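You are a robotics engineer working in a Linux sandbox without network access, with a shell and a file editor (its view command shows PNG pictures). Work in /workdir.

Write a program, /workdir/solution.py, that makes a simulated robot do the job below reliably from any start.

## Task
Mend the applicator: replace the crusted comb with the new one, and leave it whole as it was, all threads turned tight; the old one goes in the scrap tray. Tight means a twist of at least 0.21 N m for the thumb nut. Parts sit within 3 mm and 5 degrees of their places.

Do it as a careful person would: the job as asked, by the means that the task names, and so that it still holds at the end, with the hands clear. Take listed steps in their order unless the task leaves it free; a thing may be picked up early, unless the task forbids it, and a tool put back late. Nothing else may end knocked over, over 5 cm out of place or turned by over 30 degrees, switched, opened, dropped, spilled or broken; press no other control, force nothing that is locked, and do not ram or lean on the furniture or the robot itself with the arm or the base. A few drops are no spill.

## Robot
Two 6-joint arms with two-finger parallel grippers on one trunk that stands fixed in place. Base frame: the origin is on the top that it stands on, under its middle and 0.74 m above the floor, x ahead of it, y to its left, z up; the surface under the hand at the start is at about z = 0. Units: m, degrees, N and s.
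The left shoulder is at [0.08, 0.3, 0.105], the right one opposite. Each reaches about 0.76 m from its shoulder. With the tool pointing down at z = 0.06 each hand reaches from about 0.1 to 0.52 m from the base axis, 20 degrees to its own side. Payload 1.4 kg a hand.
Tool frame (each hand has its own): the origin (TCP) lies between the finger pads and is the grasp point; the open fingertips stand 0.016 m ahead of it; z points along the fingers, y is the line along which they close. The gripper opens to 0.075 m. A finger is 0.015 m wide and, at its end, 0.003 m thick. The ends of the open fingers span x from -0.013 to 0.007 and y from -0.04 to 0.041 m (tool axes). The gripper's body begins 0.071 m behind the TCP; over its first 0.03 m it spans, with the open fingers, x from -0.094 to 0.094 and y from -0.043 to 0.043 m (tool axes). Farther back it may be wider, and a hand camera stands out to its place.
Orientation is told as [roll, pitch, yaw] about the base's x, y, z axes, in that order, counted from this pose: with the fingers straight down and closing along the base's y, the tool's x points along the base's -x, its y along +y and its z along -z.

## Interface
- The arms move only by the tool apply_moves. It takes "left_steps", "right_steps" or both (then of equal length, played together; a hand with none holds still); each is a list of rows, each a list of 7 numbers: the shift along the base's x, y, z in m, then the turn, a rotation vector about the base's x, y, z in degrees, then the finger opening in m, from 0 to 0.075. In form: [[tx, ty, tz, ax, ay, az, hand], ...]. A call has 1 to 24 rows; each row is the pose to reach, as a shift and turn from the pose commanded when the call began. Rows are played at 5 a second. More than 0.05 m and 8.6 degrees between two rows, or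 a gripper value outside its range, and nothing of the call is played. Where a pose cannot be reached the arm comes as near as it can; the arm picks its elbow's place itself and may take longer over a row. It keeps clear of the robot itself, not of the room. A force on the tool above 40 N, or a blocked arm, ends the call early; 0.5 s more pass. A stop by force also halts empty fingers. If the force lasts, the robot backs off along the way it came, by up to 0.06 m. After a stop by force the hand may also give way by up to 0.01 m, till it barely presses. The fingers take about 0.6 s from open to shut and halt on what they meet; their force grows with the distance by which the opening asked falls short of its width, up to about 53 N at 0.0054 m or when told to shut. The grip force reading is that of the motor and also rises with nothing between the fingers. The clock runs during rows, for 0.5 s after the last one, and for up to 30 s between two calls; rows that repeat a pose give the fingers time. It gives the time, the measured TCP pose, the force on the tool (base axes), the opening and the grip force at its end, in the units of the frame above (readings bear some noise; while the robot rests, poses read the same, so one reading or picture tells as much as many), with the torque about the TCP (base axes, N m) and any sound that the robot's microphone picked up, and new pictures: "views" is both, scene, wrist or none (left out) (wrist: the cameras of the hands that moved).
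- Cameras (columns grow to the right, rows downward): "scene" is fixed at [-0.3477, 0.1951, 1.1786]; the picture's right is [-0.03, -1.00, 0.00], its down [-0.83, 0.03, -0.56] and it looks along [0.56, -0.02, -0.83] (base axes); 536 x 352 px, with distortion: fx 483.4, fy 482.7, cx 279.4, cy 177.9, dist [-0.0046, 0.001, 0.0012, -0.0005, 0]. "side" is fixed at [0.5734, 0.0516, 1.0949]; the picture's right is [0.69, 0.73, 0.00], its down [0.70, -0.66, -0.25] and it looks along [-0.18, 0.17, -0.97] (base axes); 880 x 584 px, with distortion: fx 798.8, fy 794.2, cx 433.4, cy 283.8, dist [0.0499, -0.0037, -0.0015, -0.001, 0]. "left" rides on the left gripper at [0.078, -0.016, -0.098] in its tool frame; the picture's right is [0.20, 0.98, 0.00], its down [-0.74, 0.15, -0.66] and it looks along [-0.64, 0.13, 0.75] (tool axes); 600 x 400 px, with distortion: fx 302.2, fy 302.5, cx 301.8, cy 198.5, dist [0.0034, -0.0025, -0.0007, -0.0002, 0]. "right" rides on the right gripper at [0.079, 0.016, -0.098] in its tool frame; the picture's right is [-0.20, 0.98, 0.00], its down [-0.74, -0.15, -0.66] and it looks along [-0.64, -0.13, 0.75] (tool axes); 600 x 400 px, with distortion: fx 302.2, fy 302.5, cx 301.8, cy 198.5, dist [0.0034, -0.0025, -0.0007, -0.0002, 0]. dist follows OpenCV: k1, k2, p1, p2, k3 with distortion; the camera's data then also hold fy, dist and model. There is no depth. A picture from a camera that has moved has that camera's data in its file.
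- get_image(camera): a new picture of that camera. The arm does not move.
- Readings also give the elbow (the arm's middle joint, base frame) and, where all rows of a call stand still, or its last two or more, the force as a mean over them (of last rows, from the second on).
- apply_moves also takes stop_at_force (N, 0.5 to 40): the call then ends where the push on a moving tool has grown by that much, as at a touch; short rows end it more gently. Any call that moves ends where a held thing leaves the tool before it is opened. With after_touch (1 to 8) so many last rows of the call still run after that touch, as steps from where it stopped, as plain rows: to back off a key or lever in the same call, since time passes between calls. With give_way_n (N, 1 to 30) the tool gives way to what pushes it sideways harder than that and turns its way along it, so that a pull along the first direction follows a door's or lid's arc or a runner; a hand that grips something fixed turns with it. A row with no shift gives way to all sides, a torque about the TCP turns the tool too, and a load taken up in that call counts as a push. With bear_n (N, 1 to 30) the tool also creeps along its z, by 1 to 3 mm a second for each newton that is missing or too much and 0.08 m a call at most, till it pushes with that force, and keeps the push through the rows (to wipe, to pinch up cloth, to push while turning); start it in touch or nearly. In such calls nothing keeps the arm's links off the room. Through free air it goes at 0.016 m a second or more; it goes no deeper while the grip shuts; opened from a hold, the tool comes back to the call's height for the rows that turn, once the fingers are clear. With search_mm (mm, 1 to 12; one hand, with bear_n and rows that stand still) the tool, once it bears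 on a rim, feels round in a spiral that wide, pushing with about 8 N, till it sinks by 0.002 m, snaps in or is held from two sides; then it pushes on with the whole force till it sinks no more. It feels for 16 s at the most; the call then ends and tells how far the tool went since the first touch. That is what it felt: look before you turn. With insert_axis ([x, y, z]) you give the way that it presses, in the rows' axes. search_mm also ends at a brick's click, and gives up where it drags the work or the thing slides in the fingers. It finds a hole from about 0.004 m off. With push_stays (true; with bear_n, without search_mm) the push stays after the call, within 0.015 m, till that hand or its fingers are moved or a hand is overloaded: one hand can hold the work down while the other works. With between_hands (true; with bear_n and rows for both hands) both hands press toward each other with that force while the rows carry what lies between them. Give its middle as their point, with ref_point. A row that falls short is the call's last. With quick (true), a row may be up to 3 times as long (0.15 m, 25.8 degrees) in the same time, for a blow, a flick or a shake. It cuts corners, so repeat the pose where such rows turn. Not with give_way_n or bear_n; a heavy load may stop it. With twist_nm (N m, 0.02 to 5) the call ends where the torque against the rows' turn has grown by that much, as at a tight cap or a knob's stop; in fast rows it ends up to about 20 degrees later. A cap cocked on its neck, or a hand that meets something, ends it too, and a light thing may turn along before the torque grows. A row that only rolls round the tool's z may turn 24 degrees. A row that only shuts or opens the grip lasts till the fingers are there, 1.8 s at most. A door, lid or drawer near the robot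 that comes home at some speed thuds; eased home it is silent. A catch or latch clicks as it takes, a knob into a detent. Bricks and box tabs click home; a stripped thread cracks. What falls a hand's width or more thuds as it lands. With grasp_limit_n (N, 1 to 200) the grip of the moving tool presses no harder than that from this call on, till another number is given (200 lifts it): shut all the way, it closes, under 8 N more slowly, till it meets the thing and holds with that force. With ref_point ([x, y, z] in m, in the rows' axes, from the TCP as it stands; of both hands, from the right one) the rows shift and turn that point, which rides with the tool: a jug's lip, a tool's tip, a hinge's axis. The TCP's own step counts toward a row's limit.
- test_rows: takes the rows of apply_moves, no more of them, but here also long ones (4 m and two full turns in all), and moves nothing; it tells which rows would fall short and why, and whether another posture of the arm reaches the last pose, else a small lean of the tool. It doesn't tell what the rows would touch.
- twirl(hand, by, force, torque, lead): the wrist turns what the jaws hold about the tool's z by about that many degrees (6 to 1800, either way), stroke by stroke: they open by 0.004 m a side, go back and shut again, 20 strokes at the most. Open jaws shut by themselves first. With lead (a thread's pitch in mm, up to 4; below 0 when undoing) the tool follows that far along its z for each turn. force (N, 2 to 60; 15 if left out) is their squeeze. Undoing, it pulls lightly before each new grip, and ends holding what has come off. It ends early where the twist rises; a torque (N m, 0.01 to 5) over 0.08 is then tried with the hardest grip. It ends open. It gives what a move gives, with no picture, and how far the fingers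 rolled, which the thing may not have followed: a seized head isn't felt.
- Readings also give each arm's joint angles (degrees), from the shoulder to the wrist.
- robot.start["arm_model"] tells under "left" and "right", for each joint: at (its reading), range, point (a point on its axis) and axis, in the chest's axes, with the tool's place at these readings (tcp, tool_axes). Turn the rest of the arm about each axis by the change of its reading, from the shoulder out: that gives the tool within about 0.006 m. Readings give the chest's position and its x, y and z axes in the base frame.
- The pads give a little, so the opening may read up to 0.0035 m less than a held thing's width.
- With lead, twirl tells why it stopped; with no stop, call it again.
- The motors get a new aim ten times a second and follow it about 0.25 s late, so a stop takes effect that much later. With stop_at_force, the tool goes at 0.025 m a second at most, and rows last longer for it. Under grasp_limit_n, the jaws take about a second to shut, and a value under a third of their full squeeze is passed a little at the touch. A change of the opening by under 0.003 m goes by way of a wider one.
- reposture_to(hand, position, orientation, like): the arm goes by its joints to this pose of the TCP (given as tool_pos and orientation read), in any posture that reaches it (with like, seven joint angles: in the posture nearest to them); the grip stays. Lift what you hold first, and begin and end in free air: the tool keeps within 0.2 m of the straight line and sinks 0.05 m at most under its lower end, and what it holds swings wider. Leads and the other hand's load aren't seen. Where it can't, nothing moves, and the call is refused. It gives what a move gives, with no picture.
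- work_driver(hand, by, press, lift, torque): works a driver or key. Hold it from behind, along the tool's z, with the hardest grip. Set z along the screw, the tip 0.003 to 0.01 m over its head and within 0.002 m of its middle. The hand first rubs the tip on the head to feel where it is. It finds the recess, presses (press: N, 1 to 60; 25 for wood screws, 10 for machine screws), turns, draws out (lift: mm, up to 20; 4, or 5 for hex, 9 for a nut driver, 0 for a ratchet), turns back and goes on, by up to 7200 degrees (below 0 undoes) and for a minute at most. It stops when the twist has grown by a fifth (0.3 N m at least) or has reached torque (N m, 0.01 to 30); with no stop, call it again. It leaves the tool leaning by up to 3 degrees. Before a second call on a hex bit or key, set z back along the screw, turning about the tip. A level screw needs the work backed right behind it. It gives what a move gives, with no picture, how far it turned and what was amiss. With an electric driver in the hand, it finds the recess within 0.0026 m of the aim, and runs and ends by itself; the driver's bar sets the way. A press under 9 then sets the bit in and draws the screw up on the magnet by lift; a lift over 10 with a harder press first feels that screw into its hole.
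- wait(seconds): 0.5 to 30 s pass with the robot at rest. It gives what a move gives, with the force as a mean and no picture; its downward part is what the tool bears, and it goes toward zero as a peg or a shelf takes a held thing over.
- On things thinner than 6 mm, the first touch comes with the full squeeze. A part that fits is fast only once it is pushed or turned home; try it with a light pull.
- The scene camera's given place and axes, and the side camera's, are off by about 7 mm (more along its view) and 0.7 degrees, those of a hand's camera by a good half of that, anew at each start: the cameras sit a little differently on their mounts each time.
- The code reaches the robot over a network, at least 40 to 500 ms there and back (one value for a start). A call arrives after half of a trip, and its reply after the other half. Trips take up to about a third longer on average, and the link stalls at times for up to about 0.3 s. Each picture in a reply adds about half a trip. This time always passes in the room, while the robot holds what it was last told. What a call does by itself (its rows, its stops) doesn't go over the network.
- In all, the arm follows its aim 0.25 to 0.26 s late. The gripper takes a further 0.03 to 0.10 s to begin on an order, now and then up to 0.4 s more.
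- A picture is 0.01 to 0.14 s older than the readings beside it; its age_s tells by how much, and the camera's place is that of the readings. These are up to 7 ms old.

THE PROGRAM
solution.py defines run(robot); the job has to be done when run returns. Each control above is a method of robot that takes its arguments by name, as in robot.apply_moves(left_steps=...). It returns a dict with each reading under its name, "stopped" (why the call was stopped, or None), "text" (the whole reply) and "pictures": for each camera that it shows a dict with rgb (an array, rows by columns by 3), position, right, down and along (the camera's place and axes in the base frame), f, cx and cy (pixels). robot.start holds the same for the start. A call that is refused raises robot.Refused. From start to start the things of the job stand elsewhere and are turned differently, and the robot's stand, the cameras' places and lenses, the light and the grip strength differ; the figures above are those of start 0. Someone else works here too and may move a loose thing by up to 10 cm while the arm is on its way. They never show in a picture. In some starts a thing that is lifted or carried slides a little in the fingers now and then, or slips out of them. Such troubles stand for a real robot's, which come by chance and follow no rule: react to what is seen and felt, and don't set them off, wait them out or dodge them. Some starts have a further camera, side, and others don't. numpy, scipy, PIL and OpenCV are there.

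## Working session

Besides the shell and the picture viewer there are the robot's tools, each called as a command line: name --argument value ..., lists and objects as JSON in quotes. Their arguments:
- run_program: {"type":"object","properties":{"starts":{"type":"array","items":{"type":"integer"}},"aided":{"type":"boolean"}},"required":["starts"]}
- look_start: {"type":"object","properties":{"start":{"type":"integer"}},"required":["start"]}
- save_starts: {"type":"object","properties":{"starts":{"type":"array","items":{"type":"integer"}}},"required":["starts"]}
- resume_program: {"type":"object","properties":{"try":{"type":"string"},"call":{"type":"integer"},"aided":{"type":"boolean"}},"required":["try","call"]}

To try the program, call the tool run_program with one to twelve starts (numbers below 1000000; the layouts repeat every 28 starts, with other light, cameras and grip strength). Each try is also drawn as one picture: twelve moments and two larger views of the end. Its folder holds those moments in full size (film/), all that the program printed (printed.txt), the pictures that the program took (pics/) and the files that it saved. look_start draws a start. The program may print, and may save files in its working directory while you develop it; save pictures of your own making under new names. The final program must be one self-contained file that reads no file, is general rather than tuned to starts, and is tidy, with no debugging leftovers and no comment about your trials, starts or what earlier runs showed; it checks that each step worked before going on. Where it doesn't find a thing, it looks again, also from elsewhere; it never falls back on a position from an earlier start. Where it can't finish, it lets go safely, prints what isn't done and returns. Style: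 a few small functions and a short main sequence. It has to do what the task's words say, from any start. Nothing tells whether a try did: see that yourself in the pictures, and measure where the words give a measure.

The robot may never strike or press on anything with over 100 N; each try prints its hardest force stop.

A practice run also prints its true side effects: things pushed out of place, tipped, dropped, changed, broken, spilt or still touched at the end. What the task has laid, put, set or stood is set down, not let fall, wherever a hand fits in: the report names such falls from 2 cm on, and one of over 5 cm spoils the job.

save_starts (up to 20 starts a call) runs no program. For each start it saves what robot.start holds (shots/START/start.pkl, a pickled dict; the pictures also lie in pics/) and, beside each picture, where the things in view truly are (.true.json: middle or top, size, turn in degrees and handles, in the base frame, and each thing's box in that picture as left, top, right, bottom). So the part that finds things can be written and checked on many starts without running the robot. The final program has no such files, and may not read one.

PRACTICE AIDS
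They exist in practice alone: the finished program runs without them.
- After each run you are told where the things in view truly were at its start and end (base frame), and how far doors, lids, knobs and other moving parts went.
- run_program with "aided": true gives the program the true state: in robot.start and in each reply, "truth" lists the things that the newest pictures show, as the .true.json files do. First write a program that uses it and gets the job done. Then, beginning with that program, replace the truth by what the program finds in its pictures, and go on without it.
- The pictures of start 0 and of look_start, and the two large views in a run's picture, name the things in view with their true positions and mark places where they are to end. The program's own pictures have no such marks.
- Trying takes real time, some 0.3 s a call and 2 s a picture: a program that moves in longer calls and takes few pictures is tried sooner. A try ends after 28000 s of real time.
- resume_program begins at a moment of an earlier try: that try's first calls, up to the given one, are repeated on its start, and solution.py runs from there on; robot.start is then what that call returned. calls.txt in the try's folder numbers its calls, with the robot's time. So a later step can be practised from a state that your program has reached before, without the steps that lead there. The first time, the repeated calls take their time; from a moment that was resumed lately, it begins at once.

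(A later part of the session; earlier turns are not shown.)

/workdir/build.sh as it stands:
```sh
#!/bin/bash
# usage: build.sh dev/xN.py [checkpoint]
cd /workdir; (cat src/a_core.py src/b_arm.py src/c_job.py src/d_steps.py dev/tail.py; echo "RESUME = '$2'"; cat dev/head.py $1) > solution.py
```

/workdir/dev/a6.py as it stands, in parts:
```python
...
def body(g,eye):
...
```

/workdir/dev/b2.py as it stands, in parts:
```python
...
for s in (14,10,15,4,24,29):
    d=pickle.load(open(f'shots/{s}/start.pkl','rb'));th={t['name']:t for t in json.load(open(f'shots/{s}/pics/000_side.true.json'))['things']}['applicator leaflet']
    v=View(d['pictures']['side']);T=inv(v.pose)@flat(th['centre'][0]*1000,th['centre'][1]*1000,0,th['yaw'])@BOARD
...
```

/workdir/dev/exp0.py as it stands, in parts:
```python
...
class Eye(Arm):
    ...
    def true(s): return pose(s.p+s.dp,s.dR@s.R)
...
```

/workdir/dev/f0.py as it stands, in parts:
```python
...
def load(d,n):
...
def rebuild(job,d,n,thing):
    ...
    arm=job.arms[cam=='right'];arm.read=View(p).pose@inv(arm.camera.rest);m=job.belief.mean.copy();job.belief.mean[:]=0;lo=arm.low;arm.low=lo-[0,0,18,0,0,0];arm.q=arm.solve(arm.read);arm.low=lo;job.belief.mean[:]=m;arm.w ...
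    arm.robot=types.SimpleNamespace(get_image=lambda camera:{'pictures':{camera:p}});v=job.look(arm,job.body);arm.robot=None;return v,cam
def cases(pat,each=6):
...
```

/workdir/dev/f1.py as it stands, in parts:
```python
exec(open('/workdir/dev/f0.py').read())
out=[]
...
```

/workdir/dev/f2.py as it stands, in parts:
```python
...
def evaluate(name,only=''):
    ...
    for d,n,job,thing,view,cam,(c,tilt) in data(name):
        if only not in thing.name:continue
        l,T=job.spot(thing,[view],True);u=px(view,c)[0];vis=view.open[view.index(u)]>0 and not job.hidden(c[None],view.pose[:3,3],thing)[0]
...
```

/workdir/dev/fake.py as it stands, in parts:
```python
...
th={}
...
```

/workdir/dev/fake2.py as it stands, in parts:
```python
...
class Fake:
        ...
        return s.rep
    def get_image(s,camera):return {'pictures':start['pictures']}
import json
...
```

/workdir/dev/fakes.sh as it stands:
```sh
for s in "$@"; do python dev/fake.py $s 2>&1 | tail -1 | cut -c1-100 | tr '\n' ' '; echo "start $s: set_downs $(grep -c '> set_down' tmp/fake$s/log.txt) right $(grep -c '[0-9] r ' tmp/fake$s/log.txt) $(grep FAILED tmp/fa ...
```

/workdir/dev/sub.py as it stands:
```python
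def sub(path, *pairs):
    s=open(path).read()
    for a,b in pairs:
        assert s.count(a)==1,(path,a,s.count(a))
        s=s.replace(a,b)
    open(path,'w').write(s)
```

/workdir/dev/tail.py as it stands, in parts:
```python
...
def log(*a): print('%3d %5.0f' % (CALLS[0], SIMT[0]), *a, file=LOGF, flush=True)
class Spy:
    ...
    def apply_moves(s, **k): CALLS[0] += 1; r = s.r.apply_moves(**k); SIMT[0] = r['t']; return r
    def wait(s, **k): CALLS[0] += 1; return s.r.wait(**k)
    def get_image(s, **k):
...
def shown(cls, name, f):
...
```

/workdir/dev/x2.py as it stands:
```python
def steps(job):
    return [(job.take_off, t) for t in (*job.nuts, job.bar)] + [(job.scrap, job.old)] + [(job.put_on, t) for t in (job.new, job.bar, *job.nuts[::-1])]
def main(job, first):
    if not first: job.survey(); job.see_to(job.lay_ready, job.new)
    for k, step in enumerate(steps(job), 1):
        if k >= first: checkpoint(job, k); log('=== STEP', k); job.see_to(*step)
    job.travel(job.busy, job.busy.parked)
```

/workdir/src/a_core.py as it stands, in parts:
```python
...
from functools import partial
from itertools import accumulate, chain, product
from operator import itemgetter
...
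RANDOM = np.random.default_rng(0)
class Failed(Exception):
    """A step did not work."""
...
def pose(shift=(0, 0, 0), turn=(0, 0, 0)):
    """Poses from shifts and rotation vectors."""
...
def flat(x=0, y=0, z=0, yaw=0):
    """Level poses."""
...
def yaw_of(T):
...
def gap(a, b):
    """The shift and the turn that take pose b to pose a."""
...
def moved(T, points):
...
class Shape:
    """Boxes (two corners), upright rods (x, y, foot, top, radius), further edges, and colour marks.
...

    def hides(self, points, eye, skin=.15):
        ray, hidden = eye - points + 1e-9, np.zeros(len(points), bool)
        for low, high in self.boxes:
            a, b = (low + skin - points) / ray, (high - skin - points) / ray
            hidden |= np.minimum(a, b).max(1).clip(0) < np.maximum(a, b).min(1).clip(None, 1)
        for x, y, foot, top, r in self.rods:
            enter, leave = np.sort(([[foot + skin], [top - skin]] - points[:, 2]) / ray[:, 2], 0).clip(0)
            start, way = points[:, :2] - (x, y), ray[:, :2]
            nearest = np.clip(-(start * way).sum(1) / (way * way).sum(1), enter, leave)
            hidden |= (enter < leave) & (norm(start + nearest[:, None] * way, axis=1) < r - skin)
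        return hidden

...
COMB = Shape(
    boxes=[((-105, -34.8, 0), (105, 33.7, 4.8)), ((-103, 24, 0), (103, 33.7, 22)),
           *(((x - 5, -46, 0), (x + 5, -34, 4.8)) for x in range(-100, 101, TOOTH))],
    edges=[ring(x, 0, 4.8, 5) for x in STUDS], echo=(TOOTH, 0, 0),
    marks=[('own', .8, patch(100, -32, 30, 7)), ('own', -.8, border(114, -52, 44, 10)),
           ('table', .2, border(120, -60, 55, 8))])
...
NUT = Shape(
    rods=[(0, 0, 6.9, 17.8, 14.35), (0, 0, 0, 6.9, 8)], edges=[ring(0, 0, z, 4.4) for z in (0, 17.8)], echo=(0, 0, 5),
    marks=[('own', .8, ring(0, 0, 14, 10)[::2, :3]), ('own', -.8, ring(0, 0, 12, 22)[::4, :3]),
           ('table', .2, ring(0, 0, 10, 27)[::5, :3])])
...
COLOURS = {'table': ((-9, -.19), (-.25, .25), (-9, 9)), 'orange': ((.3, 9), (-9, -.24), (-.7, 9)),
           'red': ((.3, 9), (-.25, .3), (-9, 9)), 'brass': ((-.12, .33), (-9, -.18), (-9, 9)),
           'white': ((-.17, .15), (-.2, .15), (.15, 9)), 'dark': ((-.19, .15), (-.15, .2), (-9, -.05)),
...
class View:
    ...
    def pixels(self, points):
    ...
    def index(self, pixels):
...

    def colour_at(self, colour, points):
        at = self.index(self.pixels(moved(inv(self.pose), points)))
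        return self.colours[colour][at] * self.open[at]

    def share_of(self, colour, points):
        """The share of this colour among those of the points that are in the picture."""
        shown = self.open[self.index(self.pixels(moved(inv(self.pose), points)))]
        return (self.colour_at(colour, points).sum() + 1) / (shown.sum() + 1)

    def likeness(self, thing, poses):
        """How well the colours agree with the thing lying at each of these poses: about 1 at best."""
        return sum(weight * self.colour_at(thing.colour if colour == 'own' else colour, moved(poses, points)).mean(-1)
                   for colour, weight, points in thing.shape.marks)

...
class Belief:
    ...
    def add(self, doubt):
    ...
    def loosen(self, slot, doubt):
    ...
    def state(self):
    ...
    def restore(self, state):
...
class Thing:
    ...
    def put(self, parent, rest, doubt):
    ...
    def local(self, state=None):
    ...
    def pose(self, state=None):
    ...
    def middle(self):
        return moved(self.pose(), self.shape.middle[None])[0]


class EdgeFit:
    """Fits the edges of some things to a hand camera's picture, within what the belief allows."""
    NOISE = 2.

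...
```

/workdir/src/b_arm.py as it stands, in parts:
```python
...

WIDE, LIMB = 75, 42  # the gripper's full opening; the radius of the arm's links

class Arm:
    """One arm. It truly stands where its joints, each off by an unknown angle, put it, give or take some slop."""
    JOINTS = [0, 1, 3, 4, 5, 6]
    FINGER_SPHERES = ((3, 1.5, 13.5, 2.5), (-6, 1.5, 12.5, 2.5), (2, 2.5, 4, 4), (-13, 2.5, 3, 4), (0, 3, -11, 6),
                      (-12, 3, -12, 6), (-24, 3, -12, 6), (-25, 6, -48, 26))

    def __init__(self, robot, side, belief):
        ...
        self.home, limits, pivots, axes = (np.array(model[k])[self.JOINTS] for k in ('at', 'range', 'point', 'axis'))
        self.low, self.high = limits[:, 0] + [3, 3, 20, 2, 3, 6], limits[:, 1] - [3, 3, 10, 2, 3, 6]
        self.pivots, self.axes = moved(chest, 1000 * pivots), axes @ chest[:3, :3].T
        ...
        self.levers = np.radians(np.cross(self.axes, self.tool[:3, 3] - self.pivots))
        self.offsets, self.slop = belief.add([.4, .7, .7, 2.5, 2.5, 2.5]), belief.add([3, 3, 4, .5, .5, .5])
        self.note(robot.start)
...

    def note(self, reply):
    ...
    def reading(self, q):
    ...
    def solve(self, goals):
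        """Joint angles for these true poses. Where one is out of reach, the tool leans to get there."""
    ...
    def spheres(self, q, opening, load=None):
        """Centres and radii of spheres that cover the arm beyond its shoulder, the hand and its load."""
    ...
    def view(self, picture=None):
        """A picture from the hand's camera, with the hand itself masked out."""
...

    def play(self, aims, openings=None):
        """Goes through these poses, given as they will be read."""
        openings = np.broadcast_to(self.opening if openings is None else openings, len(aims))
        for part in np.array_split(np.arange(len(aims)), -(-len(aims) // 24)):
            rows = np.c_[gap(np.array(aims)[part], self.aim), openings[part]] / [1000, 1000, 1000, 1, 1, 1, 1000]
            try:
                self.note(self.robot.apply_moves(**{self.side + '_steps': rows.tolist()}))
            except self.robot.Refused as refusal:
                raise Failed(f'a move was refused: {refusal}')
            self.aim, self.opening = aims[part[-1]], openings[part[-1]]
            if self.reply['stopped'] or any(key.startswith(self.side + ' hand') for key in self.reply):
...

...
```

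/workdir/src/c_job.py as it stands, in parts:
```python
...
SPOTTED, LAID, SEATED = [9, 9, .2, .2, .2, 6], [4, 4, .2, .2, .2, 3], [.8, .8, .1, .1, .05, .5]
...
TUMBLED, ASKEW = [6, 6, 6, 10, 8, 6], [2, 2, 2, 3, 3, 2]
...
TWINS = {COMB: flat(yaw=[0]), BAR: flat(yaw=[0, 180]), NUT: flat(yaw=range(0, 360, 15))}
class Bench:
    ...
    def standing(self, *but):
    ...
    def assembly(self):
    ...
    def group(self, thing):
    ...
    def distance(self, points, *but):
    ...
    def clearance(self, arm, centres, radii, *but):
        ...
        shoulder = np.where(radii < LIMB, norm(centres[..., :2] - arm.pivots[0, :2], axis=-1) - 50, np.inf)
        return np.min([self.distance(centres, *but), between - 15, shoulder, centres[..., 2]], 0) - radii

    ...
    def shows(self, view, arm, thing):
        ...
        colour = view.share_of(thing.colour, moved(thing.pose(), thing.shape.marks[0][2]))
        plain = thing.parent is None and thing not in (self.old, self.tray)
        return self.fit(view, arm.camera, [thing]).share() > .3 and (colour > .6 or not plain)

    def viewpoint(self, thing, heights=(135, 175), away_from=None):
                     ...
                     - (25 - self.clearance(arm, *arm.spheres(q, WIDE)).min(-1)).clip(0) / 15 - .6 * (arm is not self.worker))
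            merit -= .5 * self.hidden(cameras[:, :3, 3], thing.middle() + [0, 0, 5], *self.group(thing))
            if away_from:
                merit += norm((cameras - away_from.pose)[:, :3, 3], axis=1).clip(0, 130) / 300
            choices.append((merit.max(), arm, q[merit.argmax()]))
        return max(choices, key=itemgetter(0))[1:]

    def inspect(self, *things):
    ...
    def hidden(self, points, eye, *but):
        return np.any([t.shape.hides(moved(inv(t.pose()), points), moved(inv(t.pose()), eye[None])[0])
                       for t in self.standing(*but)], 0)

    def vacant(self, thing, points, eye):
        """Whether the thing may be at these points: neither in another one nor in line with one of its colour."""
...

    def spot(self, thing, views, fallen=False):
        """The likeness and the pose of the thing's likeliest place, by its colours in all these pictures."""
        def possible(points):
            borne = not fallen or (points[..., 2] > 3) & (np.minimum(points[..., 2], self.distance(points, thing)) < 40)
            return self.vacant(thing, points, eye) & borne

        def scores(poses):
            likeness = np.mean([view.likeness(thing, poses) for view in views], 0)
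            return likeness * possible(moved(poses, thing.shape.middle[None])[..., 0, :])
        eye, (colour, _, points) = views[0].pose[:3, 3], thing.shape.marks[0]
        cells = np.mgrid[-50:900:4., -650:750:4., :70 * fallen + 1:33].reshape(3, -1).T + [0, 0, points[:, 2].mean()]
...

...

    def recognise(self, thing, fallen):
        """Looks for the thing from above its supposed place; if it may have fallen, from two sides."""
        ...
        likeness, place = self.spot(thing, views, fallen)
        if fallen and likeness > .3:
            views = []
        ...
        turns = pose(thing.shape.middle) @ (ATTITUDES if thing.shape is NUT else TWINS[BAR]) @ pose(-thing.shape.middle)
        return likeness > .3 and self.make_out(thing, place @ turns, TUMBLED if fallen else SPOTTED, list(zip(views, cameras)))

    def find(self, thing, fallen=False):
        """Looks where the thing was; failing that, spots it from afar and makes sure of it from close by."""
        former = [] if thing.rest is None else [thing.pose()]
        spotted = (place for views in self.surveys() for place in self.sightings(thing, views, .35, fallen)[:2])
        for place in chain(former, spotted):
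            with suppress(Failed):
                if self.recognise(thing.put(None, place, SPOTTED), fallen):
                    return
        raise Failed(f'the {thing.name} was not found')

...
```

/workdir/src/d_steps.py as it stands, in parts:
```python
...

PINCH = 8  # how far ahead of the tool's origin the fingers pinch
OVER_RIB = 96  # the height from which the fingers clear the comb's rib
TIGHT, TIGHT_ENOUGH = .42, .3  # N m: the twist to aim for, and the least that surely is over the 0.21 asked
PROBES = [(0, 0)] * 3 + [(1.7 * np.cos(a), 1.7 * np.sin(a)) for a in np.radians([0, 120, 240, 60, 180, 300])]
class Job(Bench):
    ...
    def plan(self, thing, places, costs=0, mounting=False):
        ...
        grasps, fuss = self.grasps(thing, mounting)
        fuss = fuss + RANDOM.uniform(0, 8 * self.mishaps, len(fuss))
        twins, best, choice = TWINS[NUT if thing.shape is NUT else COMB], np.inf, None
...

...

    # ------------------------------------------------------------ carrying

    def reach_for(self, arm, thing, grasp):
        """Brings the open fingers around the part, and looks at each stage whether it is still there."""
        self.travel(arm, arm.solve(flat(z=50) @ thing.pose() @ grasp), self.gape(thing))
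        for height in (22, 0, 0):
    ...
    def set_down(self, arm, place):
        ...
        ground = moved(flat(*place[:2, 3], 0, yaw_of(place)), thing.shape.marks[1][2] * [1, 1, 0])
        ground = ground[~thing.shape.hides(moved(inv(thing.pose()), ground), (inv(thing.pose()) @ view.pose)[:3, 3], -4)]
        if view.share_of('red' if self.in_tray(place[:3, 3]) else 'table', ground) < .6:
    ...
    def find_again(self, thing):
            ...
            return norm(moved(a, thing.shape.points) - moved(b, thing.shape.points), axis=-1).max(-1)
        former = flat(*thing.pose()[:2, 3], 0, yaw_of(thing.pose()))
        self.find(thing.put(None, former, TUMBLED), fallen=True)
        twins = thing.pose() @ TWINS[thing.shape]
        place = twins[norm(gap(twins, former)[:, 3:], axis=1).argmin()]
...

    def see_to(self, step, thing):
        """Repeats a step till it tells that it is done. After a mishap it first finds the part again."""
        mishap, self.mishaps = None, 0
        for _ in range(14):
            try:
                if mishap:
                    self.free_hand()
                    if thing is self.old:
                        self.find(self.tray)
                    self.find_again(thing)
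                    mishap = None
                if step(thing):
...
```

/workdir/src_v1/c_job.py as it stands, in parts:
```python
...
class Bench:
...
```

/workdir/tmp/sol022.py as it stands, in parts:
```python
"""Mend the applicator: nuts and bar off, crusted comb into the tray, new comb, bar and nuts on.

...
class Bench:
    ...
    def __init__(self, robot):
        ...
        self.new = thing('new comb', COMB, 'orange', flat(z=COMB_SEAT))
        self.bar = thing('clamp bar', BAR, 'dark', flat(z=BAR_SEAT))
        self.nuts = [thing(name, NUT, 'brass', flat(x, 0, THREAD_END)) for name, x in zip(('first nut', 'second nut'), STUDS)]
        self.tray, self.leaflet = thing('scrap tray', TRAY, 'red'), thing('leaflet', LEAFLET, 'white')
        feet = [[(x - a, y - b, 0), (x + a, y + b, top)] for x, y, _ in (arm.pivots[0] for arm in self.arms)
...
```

View /workdir/tmp/false.png

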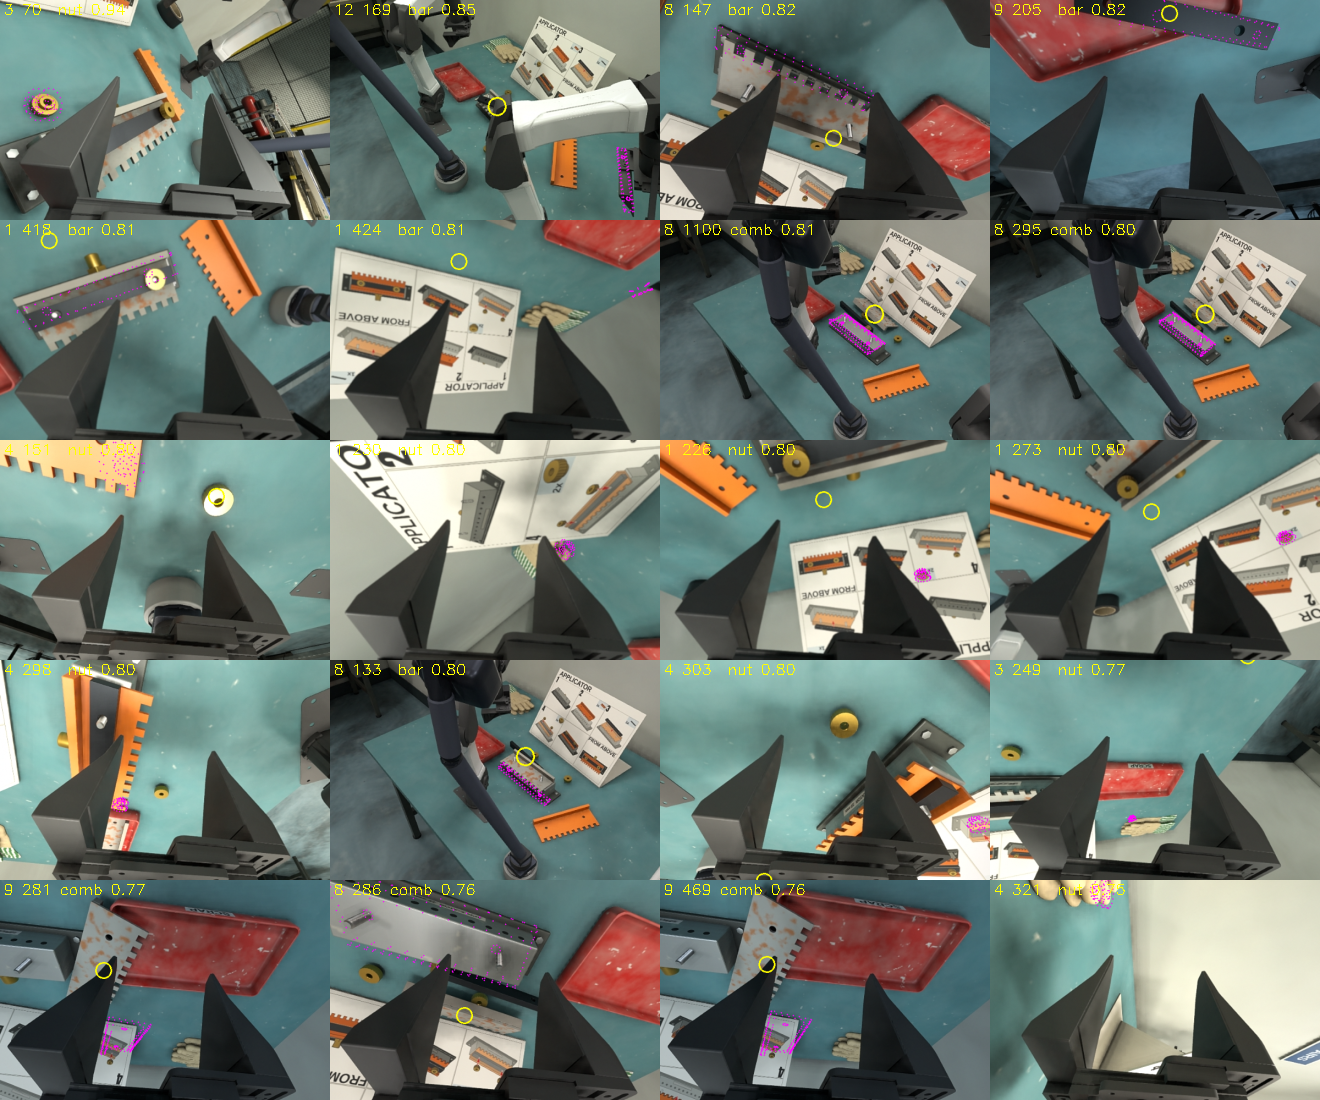

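```bash
cd /workdir; cp -r src src_v2; python - <<'E'
exec(open('dev/sub.py').read())
sub('src/a_core.py',
("""    def colour_at(self, colour, points):
        at = self.index(self.pixels(moved(inv(self.pose), points)))
        return self.colours[colour][at] * self.open[at]
""","""    def far_points(self, step):
        \"\"\"A grid of points far out along the lines of sight.\"\"\"
        across = (np.indices(self.open.shape[::-1]).T[::step, ::step] + step / 2 - self.centre) / self.focal
        return moved(self.pose, 2000 * np.insert(across, 2, 1, -1))

    def colour_at(self, colour, points, unseen=0):
        at = self.index(self.pixels(moved(inv(self.pose), points)))
        return np.where(self.open[at], self.colours[colour][at], unseen)
"""),
("""        shown = self.open[self.index(self.pixels(moved(inv(self.pose), points)))]
        return (self.colour_at(colour, points).sum() + 1) / (shown.sum() + 1)
""","""        return np.nanmean([1, *self.colour_at(colour, points, np.nan)])
"""),
("moved(poses, points)).mean(-1)","moved(poses, points), .35).mean(-1)"),
("""        return moved(self.pose(), self.shape.middle[None])[0]
""","""        return moved(self.pose(), self.shape.middle[None])[0]

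    def hides(self, points, eye, margin=-.15):
        to_own = inv(self.pose())
        return self.shape.hides(moved(to_own, points), moved(to_own, eye[None])[0], margin)
"""),
("""    def hides(self, points, eye, skin=.15):
        ray, hidden = eye - points + 1e-9, np.zeros(len(points), bool)
        for low, high in self.boxes:
            a, b = (low + skin - points) / ray, (high - skin - points) / ray
            hidden |= np.minimum(a, b).max(1).clip(0) < np.maximum(a, b).min(1).clip(None, 1)
        for x, y, foot, top, r in self.rods:
            enter, leave = np.sort(([[foot + skin], [top - skin]] - points[:, 2]) / ray[:, 2], 0).clip(0)
            start, way = points[:, :2] - (x, y), ray[:, :2]
            nearest = np.clip(-(start * way).sum(1) / (way * way).sum(1), enter, leave)
            hidden |= (enter < leave) & (norm(start + nearest[:, None] * way, axis=1) < r - skin)
""","""    def hides(self, points, eye, margin=-.15):
        ray, hidden = eye - points + 1e-9, np.zeros(points.shape[:-1], bool)
        for low, high in self.boxes:
            a, b = (low - margin - points) / ray, (high + margin - points) / ray
            hidden |= np.minimum(a, b).max(-1).clip(0) < np.maximum(a, b).min(-1).clip(None, 1)
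        for x, y, foot, top, r in self.rods:
            enter, leave = np.sort([(z - points[..., 2]) / ray[..., 2] for z in (foot - margin, top + margin)], 0).clip(0, 1)
            start, way = points[..., :2] - (x, y), ray[..., :2]
            nearest = np.clip(-(start * way).sum(-1) / (way * way).sum(-1), enter, leave)
            hidden |= (enter < leave) & (norm(start + nearest[..., None] * way, axis=-1) < r + margin)
"""))
sub('src/c_job.py',
("""        return np.any([t.shape.hides(moved(inv(t.pose()), points), moved(inv(t.pose()), eye[None])[0])
                       for t in self.standing(*but)], 0)
""","""        return np.any([t.hides(points, eye) for t in self.standing(*but)], 0)
"""),
(open('src/c_job.py').read().split("    def vacant(")[1].split("    def spot(")[0],"""self, view, thing):
        \"\"\"Plays down the thing's colour wherever the picture shows the robot, the leaflet, or something else like it.\"\"\"
        eye, far = view.pose[:3, 3], view.far_points(4)
        weights, margin = np.ones(far.shape[:2]), norm(eye - self.body.middle()) / 60
        for other in self.standing(thing):
            if other is self.body and thing in (self.bar, self.old):
                weights[other.hides(far, eye, margin)] = .55
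            elif other.colour == thing.colour or other in (self.leaflet, self.stand):
                weights[other.hides(far, eye, margin)] = 0
            else:
                weights[other.hides(far, eye)] = 1
        limbs = [(*centre[:2], centre[2] - r, centre[2] + r, r) for arm in self.arms
                 for centre, r in zip(*arm.spheres(arm.q, WIDE)) if norm(centre - eye) > 200]
        weights[Shape(rods=limbs).hides(far, eye, margin)] = 0
        view.colours[thing.colour] *= cv2.resize(weights, view.open.shape[::-1])

"""),("def vacant(","def sift("),
("""            borne = not fallen or (points[..., 2] > 3) & (np.minimum(points[..., 2], self.distance(points, thing)) < 40)
            return self.vacant(thing, points, eye) & borne
""","""            borne = (points[..., 2] > 3) & (np.minimum(points[..., 2], self.distance(points, thing, self.leaflet)) < 40)
            near = np.any([norm(points - arm.pivots[0], axis=-1) < REACH for arm in self.arms], 0)
            return (self.distance(points, *self.group(thing), self.tray) > 2) & (borne & near | (not fallen))
"""),
("""        eye, (colour, _, points) = views[0]""","""        for view in views * fallen:
            self.sift(view, thing)
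        eye, (colour, _, points) = views[0]"""))
sub('src/b_arm.py',("WIDE, LIMB = 75, 42  # the gripper's full opening; the radius of the arm's links","WIDE, LIMB, REACH = 75, 42, 620  # the gripper's full opening; the radius of the arm's links; how far it gets"))
sub('src/d_steps.py',("ground[~thing.shape.hides(moved(inv(thing.pose()), ground), (inv(thing.pose()) @ view.pose)[:3, 3], -4)]","ground[~thing.hides(ground, view.pose[:3, 3], 4)]"))
E
./build.sh dev/x2.py; sed -i "s/if only not in thing.name:continue/if only not in thing.name or d=='021_start1' or n>520 and 'comb' in thing.name:continue/" dev/f2.py;  time python dev/f2.py spots1.pkl
```

```text
(' bar', False) 
  true [] 
  missed [62, 63, 65, 67] 
  absent [57, 70, 70]
(' bar', True) 
  true [58, 65, 68, 68, 69, 70, 82, 91, 93, 93, 97, 98, 98, 99, 99, 100, 100] 
  missed [51, 79] 
  absent [42, 48, 51, 57, 59, 59, 60, 67, 68, 71]
(' nut', False) 
  true [73, 85, 99, 100, 100, 100, 100, 100] 
  missed [63, 64, 66] 
  absent [37, 45, 45, 63, 64, 70]
(' nut', True) 
  true [61, 71, 77, 80, 83, 85, 86, 87, 87, 89, 89, 89, 91, 92, 93, 94, 95, 96, 97, 97, 97, 97, 98, 98, 98, 99, 99, 99, 99, 99, 99, 100, 100, 100, 100, 100, 100, 100, 100, 100, 100, 100, 100, 100, 100, 100, 100, 100, 100, 100, 100, 100, 100, 100, 100, 100, 100, 100, 100, 100, 100, 100, 100, 100, 100, 100, 100, 100, 100, 100] 
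  missed [47] 
  absent [0, 0, 0, 0, 0, 0, 0, 0, 23, 24, 37, 43, 44, 45, 47, 48, 49, 49, 53, 56, 59, 59, 59, 60, 60, 62, 73, 75, 95]
('comb', False) 
  true [75, 77, 82, 83, 83] 
  missed [37, 38, 59, 59, 63, 68, 68, 69, 69, 69] 
  absent [28, 29, 29, 30, 31]
('comb', True) 
  true [39, 41, 45, 57, 57, 57, 59, 61, 64, 65, 65, 67, 67, 68, 68, 70, 70, 71, 72, 72, 72, 73, 73, 74, 74, 74, 75, 75, 76, 76, 78, 78, 79, 80, 80, 80, 81, 81, 81, 82, 82, 82, 83, 83, 85, 85, 85, 86, 87, 88, 89, 90, 90, 90, 96, 97, 98, 99] 
  missed [34, 36, 46, 49, 58, 58] 
  absent [29, 29, 32, 42, 48, 51, 54, 54, 55, 56]
real	2m6.568s
user	2m25.383s
sys	0m1.938s
```

View /workdir/tmp/false.png

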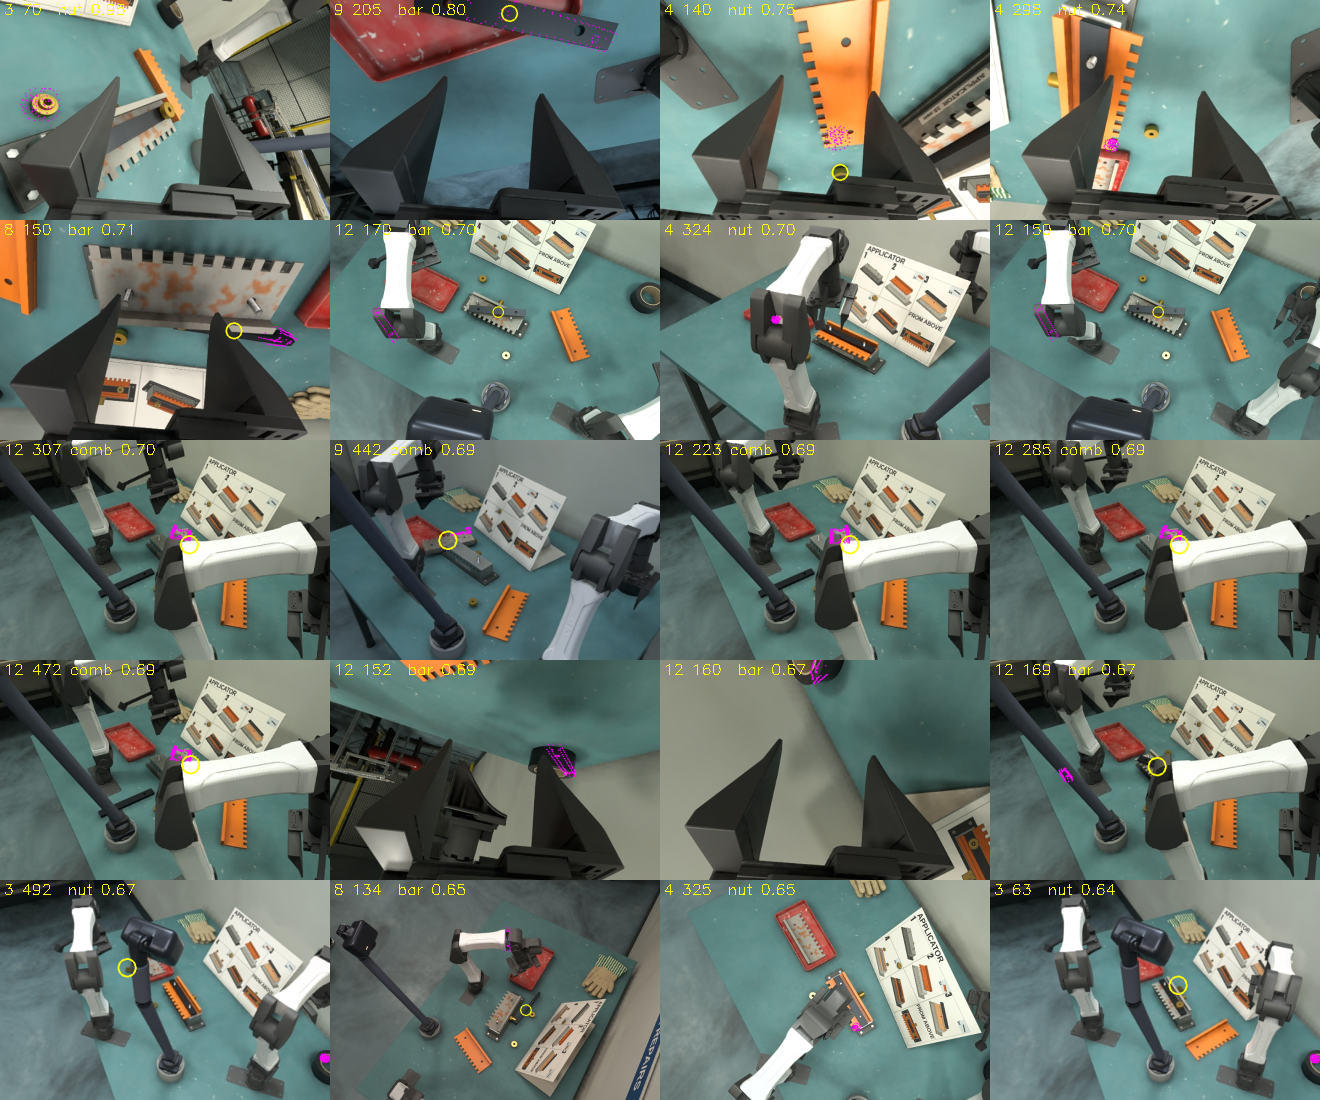

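```bash
cd /workdir; python - <<'E'
exec(open('dev/sub.py').read())
sub('src/c_job.py',
("borne = (points[..., 2] > 3) & (np.minimum(points[..., 2], self.distance(points, thing, self.leaflet)) < 40)","borne = np.minimum(points[..., 2], self.distance(points, thing, self.leaflet)) < 40"),
("""            return likeness * possible(moved(poses, thing.shape.middle[None])[..., 0, :])
""","""            marks = moved(poses, points)
            return likeness * possible(marks.mean(-2)) * (marks[..., 2].min(-1) > -5)
"""))
sub('src/a_core.py',("'brass': ((-.12, .33)","'brass': ((-.22, .33)"))
E
./build.sh dev/x2.py;  time python dev/f2.py spots1.pkl
```

```text
(' bar', False) 
  true [] 
  missed [59, 61, 63, 63] 
  absent [56, 70, 70]
(' bar', True) 
  true [57, 64, 68, 68, 69, 70, 78, 82, 92, 93, 93, 97, 97, 98, 99, 99, 100, 100] 
  missed [48] 
  absent [40, 48, 51, 55, 56, 57, 58, 59, 60, 70]
(' nut', False) 
  true [77, 86, 99, 100, 100, 100, 100, 100] 
  missed [64, 65, 66] 
  absent [38, 45, 48, 64, 65, 70]
(' nut', True) 
  true [63, 71, 79, 80, 86, 90, 90, 91, 95, 95, 96, 96, 97, 97, 97, 97, 98, 98, 98, 99, 99, 99, 100, 100, 100, 100, 100, 100, 100, 100, 100, 100, 100, 100, 100, 100, 100, 100, 100, 100, 100, 100, 100, 100, 100, 100, 100, 100, 100, 100, 100, 100, 100, 100, 100, 100, 100, 100, 100, 100, 100, 100, 100, 100, 100, 100, 100, 100, 100, 100, 100] 
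  missed [48] 
  absent [0, 0, 0, 0, 0, 0, 0, 0, 22, 24, 37, 43, 44, 45, 47, 49, 49, 49, 53, 56, 59, 59, 60, 60, 60, 63, 73, 98]
('comb', False) 
  true [58, 63, 75, 76, 82, 83, 83] 
  missed [37, 40, 58, 60, 60, 62, 67, 68] 
  absent [28, 29, 29, 30, 31]
('comb', True) 
  true [36, 41, 54, 55, 58, 59, 60, 62, 63, 64, 65, 65, 67, 68, 69, 70, 70, 70, 71, 72, 72, 73, 73, 73, 74, 74, 74, 75, 76, 77, 78, 79, 80, 80, 80, 80, 81, 81, 81, 82, 82, 83, 83, 84, 85, 85, 85, 86, 87, 88, 89, 90, 90, 96, 97, 98, 99] 
  missed [31, 32, 37, 44, 52, 61] 
  absent [27, 29, 30, 33, 42, 44, 45, 49, 53, 55, 56]
real	1m52.076s
user	2m16.507s
sys	0m1.693s
```

```bash
cd /workdir; python - <<'E'
exec(open('dev/sub.py').read())
sub('src/b_arm.py',
("[3, 3, 20, 2, 3, 6]","[3, 3, 26, 2, 3, 6]"),
("""    def play(self, aims, openings=None):
        \"\"\"Goes through these poses, given as they will be read.\"\"\"
        openings = np.broadcast_to(self.opening if openings is None else openings, len(aims))
        for part in np.array_split(np.arange(len(aims)), -(-len(aims) // 24)):
            rows = np.c_[gap(np.array(aims)[part], self.aim), openings[part]] / [1000, 1000, 1000, 1, 1, 1, 1000]
            try:
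                self.note(self.robot.apply_moves(**{self.side + '_steps': rows.tolist()}))
            except self.robot.Refused as refusal:
                raise Failed(f'a move was refused: {refusal}')
""","""    def send(self, call, aims, openings):
        rows = np.c_[gap(aims, self.aim), openings] / [1000, 1000, 1000, 1, 1, 1, 1000]
        try:
            return call(**{self.side + '_steps': rows.tolist()})
        except self.robot.Refused as refusal:
            raise Failed(f'a move was refused: {refusal}')

    def may_take(self, q, opening=WIDE):
        \"\"\"Whether the robot, by its own measure, keeps clear of its body with the arm at these joint angles.\"\"\"
        verdict = self.send(self.robot.test_rows, self.reading(np.linspace(self.q, q, 10)), [opening] * 10)['text']
        return "robot's body" not in verdict or 'last pose' not in verdict

    def play(self, aims, openings=None):
        \"\"\"Goes through these poses, given as they will be read.\"\"\"
        openings = np.broadcast_to(self.opening if openings is None else openings, len(aims))
        for part in np.array_split(np.arange(len(aims)), -(-len(aims) // 24)):
            self.note(self.send(self.robot.apply_moves, np.array(aims)[part], openings[part]))
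"""))
sub('src/c_job.py',
("between - 15","between - 28"),
("""        \"\"\"Whether the thing's own edges are where they should be, and on the table its colour as well.\"\"\"""",
 """        \"\"\"Whether the thing's own edges are where they should be, and its colour as well if that is a plain one.\"\"\""""),
("thing not in (self.old, self.tray)","thing in (self.new, self.bar)"),
("""            merit -= .5 * self.hidden(cameras[:, :3, 3], thing.middle() + [0, 0, 5], *self.group(thing))
""","""            merit -= .5 * self.blind(cameras, thing) + (55 - q[:, 2]).clip(0) / 20
"""),
("""            choices.append((merit.max(), arm, q[merit.argmax()]))
        return max(choices, key=itemgetter(0))[1:]
""","""            choices += zip(-merit, repeat(arm), q)
        for _, arm, q in sorted(choices, key=itemgetter(0))[:40]:
            if arm.may_take(q):
                return arm, q
        raise Failed(f'no hand can get a view of the {thing.name}')
"""),
("""    def sift(""","""    def blind(self, cameras, thing):
        return self.hidden(cameras[..., :3, 3], thing.middle() + [0, 0, 5], *self.group(thing))

    def sift("""),
("def recognise(self, thing, fallen):","def recognise(self, thing, least, fallen):"),
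("if fallen and likeness > .3:","if fallen and likeness > least - .1:"),
("return likeness > .3 and","return likeness > least and"),
("""        \"\"\"Looks where the thing was; failing that, spots it from afar and makes sure of it from close by.\"\"\"
        former = [] if thing.rest is None else [thing.pose()]
        spotted = (place for views in self.surveys() for place in self.sightings(thing, views, .35, fallen)[:2])
        for place in chain(former, spotted):
            with suppress(Failed):
                if self.recognise(thing.put(None, place, SPOTTED), fallen):
                    return
""","""        \"\"\"Looks where the thing was, then wherever it is spotted from afar; each round asks for less likeness.\"\"\"
        former = [] if thing.rest is None else [thing.pose()]
        rounds = chain([former], (self.sightings(thing, views, .35, fallen) for views in self.surveys()), [former])
        for least, places in zip(np.linspace(.66 if fallen else .3, .3, 7), rounds):
            for place in places:
                with suppress(Failed):
                    if self.recognise(thing.put(None, place, SPOTTED), least, fallen):
                        return
"""))
sub('src/a_core.py',("accumulate, chain, product","accumulate, chain, product, repeat"))
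s=open('src/d_steps.py').read()
sub('src/d_steps.py',
(s[s.index("        fuss = fuss + RANDOM"):s.index("    # ------------------------------------------------------------ carrying")],
"""        twins, gape, choices = TWINS[NUT if thing.shape is NUT else COMB], self.gape(thing), []
        goals = thing.pose() @ twins[:, None] @ grasps
        fuss = fuss + RANDOM.uniform(0, 8 * self.mishaps, goals.shape[:2])
        for arm in [self.worker] if mounting else self.arms:
            taking = fuss + self.effort(arm, goals, gape, *self.group(thing)) + 60 * self.blind(goals @ arm.camera.local(), thing)
            for j in np.argsort(taking.min(0))[:40 * (len(places) > 0)]:
                if taking[:, j].min() < min(map(itemgetter(0), choices), default=np.inf) + 50:
                    putting = costs + self.effort(arm, places @ grasps[j], gape, thing, *self.assembly() * mounting)
                    choices += zip(taking[:, j] + putting.min(), repeat(arm), twins @ grasps[j], places[putting.argmin()] @ inv(twins))
        for effort, arm, grasp, place in sorted(choices, key=itemgetter(0))[:80]:
            if effort < np.inf and all(arm.may_take(q, gape) for q in arm.solve(flat(z=[0, HOVER]) @ thing.pose() @ grasp)):
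                return arm, grasp, place

    def plan_mounting(self, thing):
        return self.plan(thing, self.body.pose() @ thing.seat @ TWINS[NUT if thing.shape is NUT else COMB], mounting=True)

"""),
("flat(z=50) @ thing.pose()","flat(z=HOVER) @ thing.pose()"),
("PINCH = 8  # how far ahead of the tool's origin the fingers pinch\n","PINCH = 8  # how far ahead of the tool's origin the fingers pinch\nHOVER = 50  # how far over a part the hand stops to look\n"),
("mishap, self.mishaps = None, 0\n","mishap, self.mishaps, known = None, 0, self.belief.state()\n"),
("""                    self.free_hand()
""","""                    self.free_hand()
                    self.start_afresh(thing, known)
"""),
("""        former = flat(*thing.pose()[:2, 3], 0, yaw_of(thing.pose()))
        self.find(thing.put(None, former, TUMBLED), fallen=True)
""","""        former = flat(*thing.pose()[:2, 3], 0, yaw_of(thing.pose()))
        self.find(thing.put(None, former, TUMBLED), fallen=True)
"""),
("""                    if thing is self.old:
                        self.find(self.tray)
                    self.find_again(thing)
""",""),
("""    def see_to(""","""    def start_afresh(self, thing, known):
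        \"\"\"Goes back to what was known before a mishap, and finds what may have moved.\"\"\"
        former = thing.pose()
        self.belief.restore(known)
        for arm in self.arms:
            self.belief.loosen(arm.slop, Arm.SLOP)
        thing.put(None, former, TUMBLED)
        if thing is self.old:
            self.find(self.tray)
        self.find_again(thing)

    def see_to("""))
sub('src/b_arm.py',("belief.add([3, 3, 4, .5, .5, .5])","belief.add(self.SLOP)"),("    JOINTS = [0, 1, 3, 4, 5, 6]\n","    JOINTS, SLOP = [0, 1, 3, 4, 5, 6], [3, 3, 4, .5, .5, .5]\n"))
for f in('dev/fake.py','dev/fake2.py'): sub(f,("    def get_image(s,camera)","    def test_rows(s,**k):return {'text':''}\n    def get_image(s,camera)"))
sub('dev/tail.py',("    def wait(s,","""    def test_rows(s, **k):
        CALLS[0] += 1; r = s.r.test_rows(**k)
        if 'short' in r['text']: log('   TEST', r['text'][27:150])
        return r
    def wait(s,"""))
E
./build.sh dev/x2.py; tail -3 dev/fake.py; time bash dev/fakes.sh 0 24 5
```

```text
t=time.time()
try:run(Fake())
finally:print(time.time()-t)
15.755385875701904 start 0: set_downs 5 right 0 
17.119190216064453 start 24: set_downs 5 right 0 
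17.75892400741577 start 5: set_downs 5 right 11 
real	0m52.054s
user	0m52.034s
sys	0m1.158s
```

```bash
cd /workdir; export OMP_NUM_THREADS=1 OPENBLAS_NUM_THREADS=1; (bash dev/fakes.sh $(seq 0 13) > tmp/f1.txt & bash dev/fakes.sh $(seq 14 27) > tmp/f2.txt; wait); cat tmp/f1.txt tmp/f2.txt | sed 's/^\([0-9]*\)\.[0-9]*/\1s/; s/set_downs//; s/right/r/' | tr '\n' '|'
cat > dev/g1.py <<'E'
import sys;args=sys.argv[1:];sys.argv=sys.argv[:1];exec(open('/workdir/dev/f0.py').read())
for s in map(int,args):
    start=pickle.load(open(f'/workdir/shots/{s}/start.pkl','rb'));th={}
    for c in start['pictures']: th.update({t['name']:t for t in json.load(open(f'/workdir/shots/{s}/pics/000_{c}.true.json'))['things']})
    job=Job(types.SimpleNamespace(start=start));views=[View(start['pictures']['scene']),job.frames[job.worker]];o=''
    for t,n in((job.leaflet,'applicator leaflet'),(job.body,'clamp bar'),(job.tray,'scrap tray'),(job.new,'new comb')):
        l,T=max((job.spot(t,[v]) for v in views),key=lambda r:r[0])
        if l>.5:t.put(None,T,SPOTTED)
        if n in th and T is not None:
            e=norm(T[:2,3]-1000*np.array(th[n]['centre'][:2]));p=180 if t is job.tray else 360;a=(yaw_of(T)-th[n]['yaw']+p/2)%p-p/2
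            if l<.5 or e>35 or abs(a)>15:o+=f' {t.name[-4:]} {l:.2f} {e:.0f} {a:.0f}'
    if o:print(s,o,end=' |')
E
python dev/g1.py $(seq 0 19) > tmp/g1.txt & python dev/g1.py $(seq 20 39) > tmp/g2.txt; wait; echo; cat tmp/g1.txt tmp/g2.txt
```

```text
17s start 0:  5 r 0 |19s start 1:  5 r 0 |21s start 2:  5 r 0 |16s start 3:  4 r 0 |16s start 4:  4 r 0 |19s start 5:  5 r 11 |20s start 6:  4 r 0 |20s start 7:  4 r 0 |15s start 8:  4 r 0 |15s start 9:  4 r 0 |16s start 10:  4 r 0 |20s start 11:  5 r 0 |18s start 12:  5 r 0 |18s start 13:  5 r 0 |17s start 14:  5 r 0 |14s start 15:  4 r 0 |17s start 16:  4 r 0 |15s start 17:  4 r 0 |16s start 18:  4 r 0 |20s start 19:  5 r 0 |18s start 20:  4 r 0 |20s start 21:  5 r 11 |15s start 22:  4 r 0 |15s start 23:  4 r 0 |19s start 24:  5 r 0 |19s start 25:  5 r 0 |17s start 26:  5 r 11 |14s start 27:  4 r 0 |
0  comb 0.92 8 179 |1  comb 1.00 25 179 |2  comb 0.61 52 0 |3  comb 1.00 19 177 |4  tray 0.49 13 5 |5  tray 0.49 31 -2 comb 0.84 9 -180 |6  comb 0.97 12 -175 |7  comb 0.71 52 5 |8  comb 1.00 6 180 |9  tray 0.42 11 9 |10  comb 0.99 3 -179 |13  tray 0.47 10 0 |14  comb 0.90 14 180 |15  comb 0.74 20 169 |17  comb 0.94 28 -180 |18  comb 0.92 15 -178 |19  tray 0.48 18 -6 comb 0.99 8 176 |20  comb 0.72 26 -176 |22  comb 0.99 10 180 |23  ator 0.52 210 5 |24  comb 0.79 28 180 |25  flet 0.86 38 -2 comb 0.58 83 1 |26  comb 0.84 29 178 |27  ator 0.61 146 1 comb 1.00 10 180 |28  tray 0.71 39 -1 comb 0.77 10 -180 |29  tray 0.30 6 -0 |30  comb 0.63 16 180 |31  flet 0.44 27 125 comb 0.99 10 179 |32  ator 0.82 16 178 |34  tray 0.42 74 -79 comb 0.91 14 -178 |35  comb 0.64 70 7 |36  tray 0.41 24 -0 |38  comb 0.91 8 179 |39  comb 0.85 4 179 |
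```

```bash
cd /workdir; for s in $(seq 0 39); do [ -f shots/$s/pics/000_side.png ] || echo -n "$s "; done; echo; ls runs/022_start4{1,3}/pics/000*png; cat > dev/x9.py <<'E'
exec(open('/workdir/dev/x2.py').read())
_begin = begin
def begin(robot):
    robot.start['pictures'].pop('side', None); return _begin(robot)
E
cat dev/x2.py > tmp/x9.py; tail -n +2 dev/x9.py >> tmp/x9.py; mv tmp/x9.py dev/x9.py; ./build.sh dev/x9.py
```

```text
runs/022_start41/pics/000_left.png
runs/022_start41/pics/000_right.png
runs/022_start41/pics/000_scene.png
runs/022_start41/pics/000_side.png
runs/022_start43/pics/000_left.png
runs/022_start43/pics/000_right.png
runs/022_start43/pics/000_scene.png
runs/022_start43/pics/000_side.png
```

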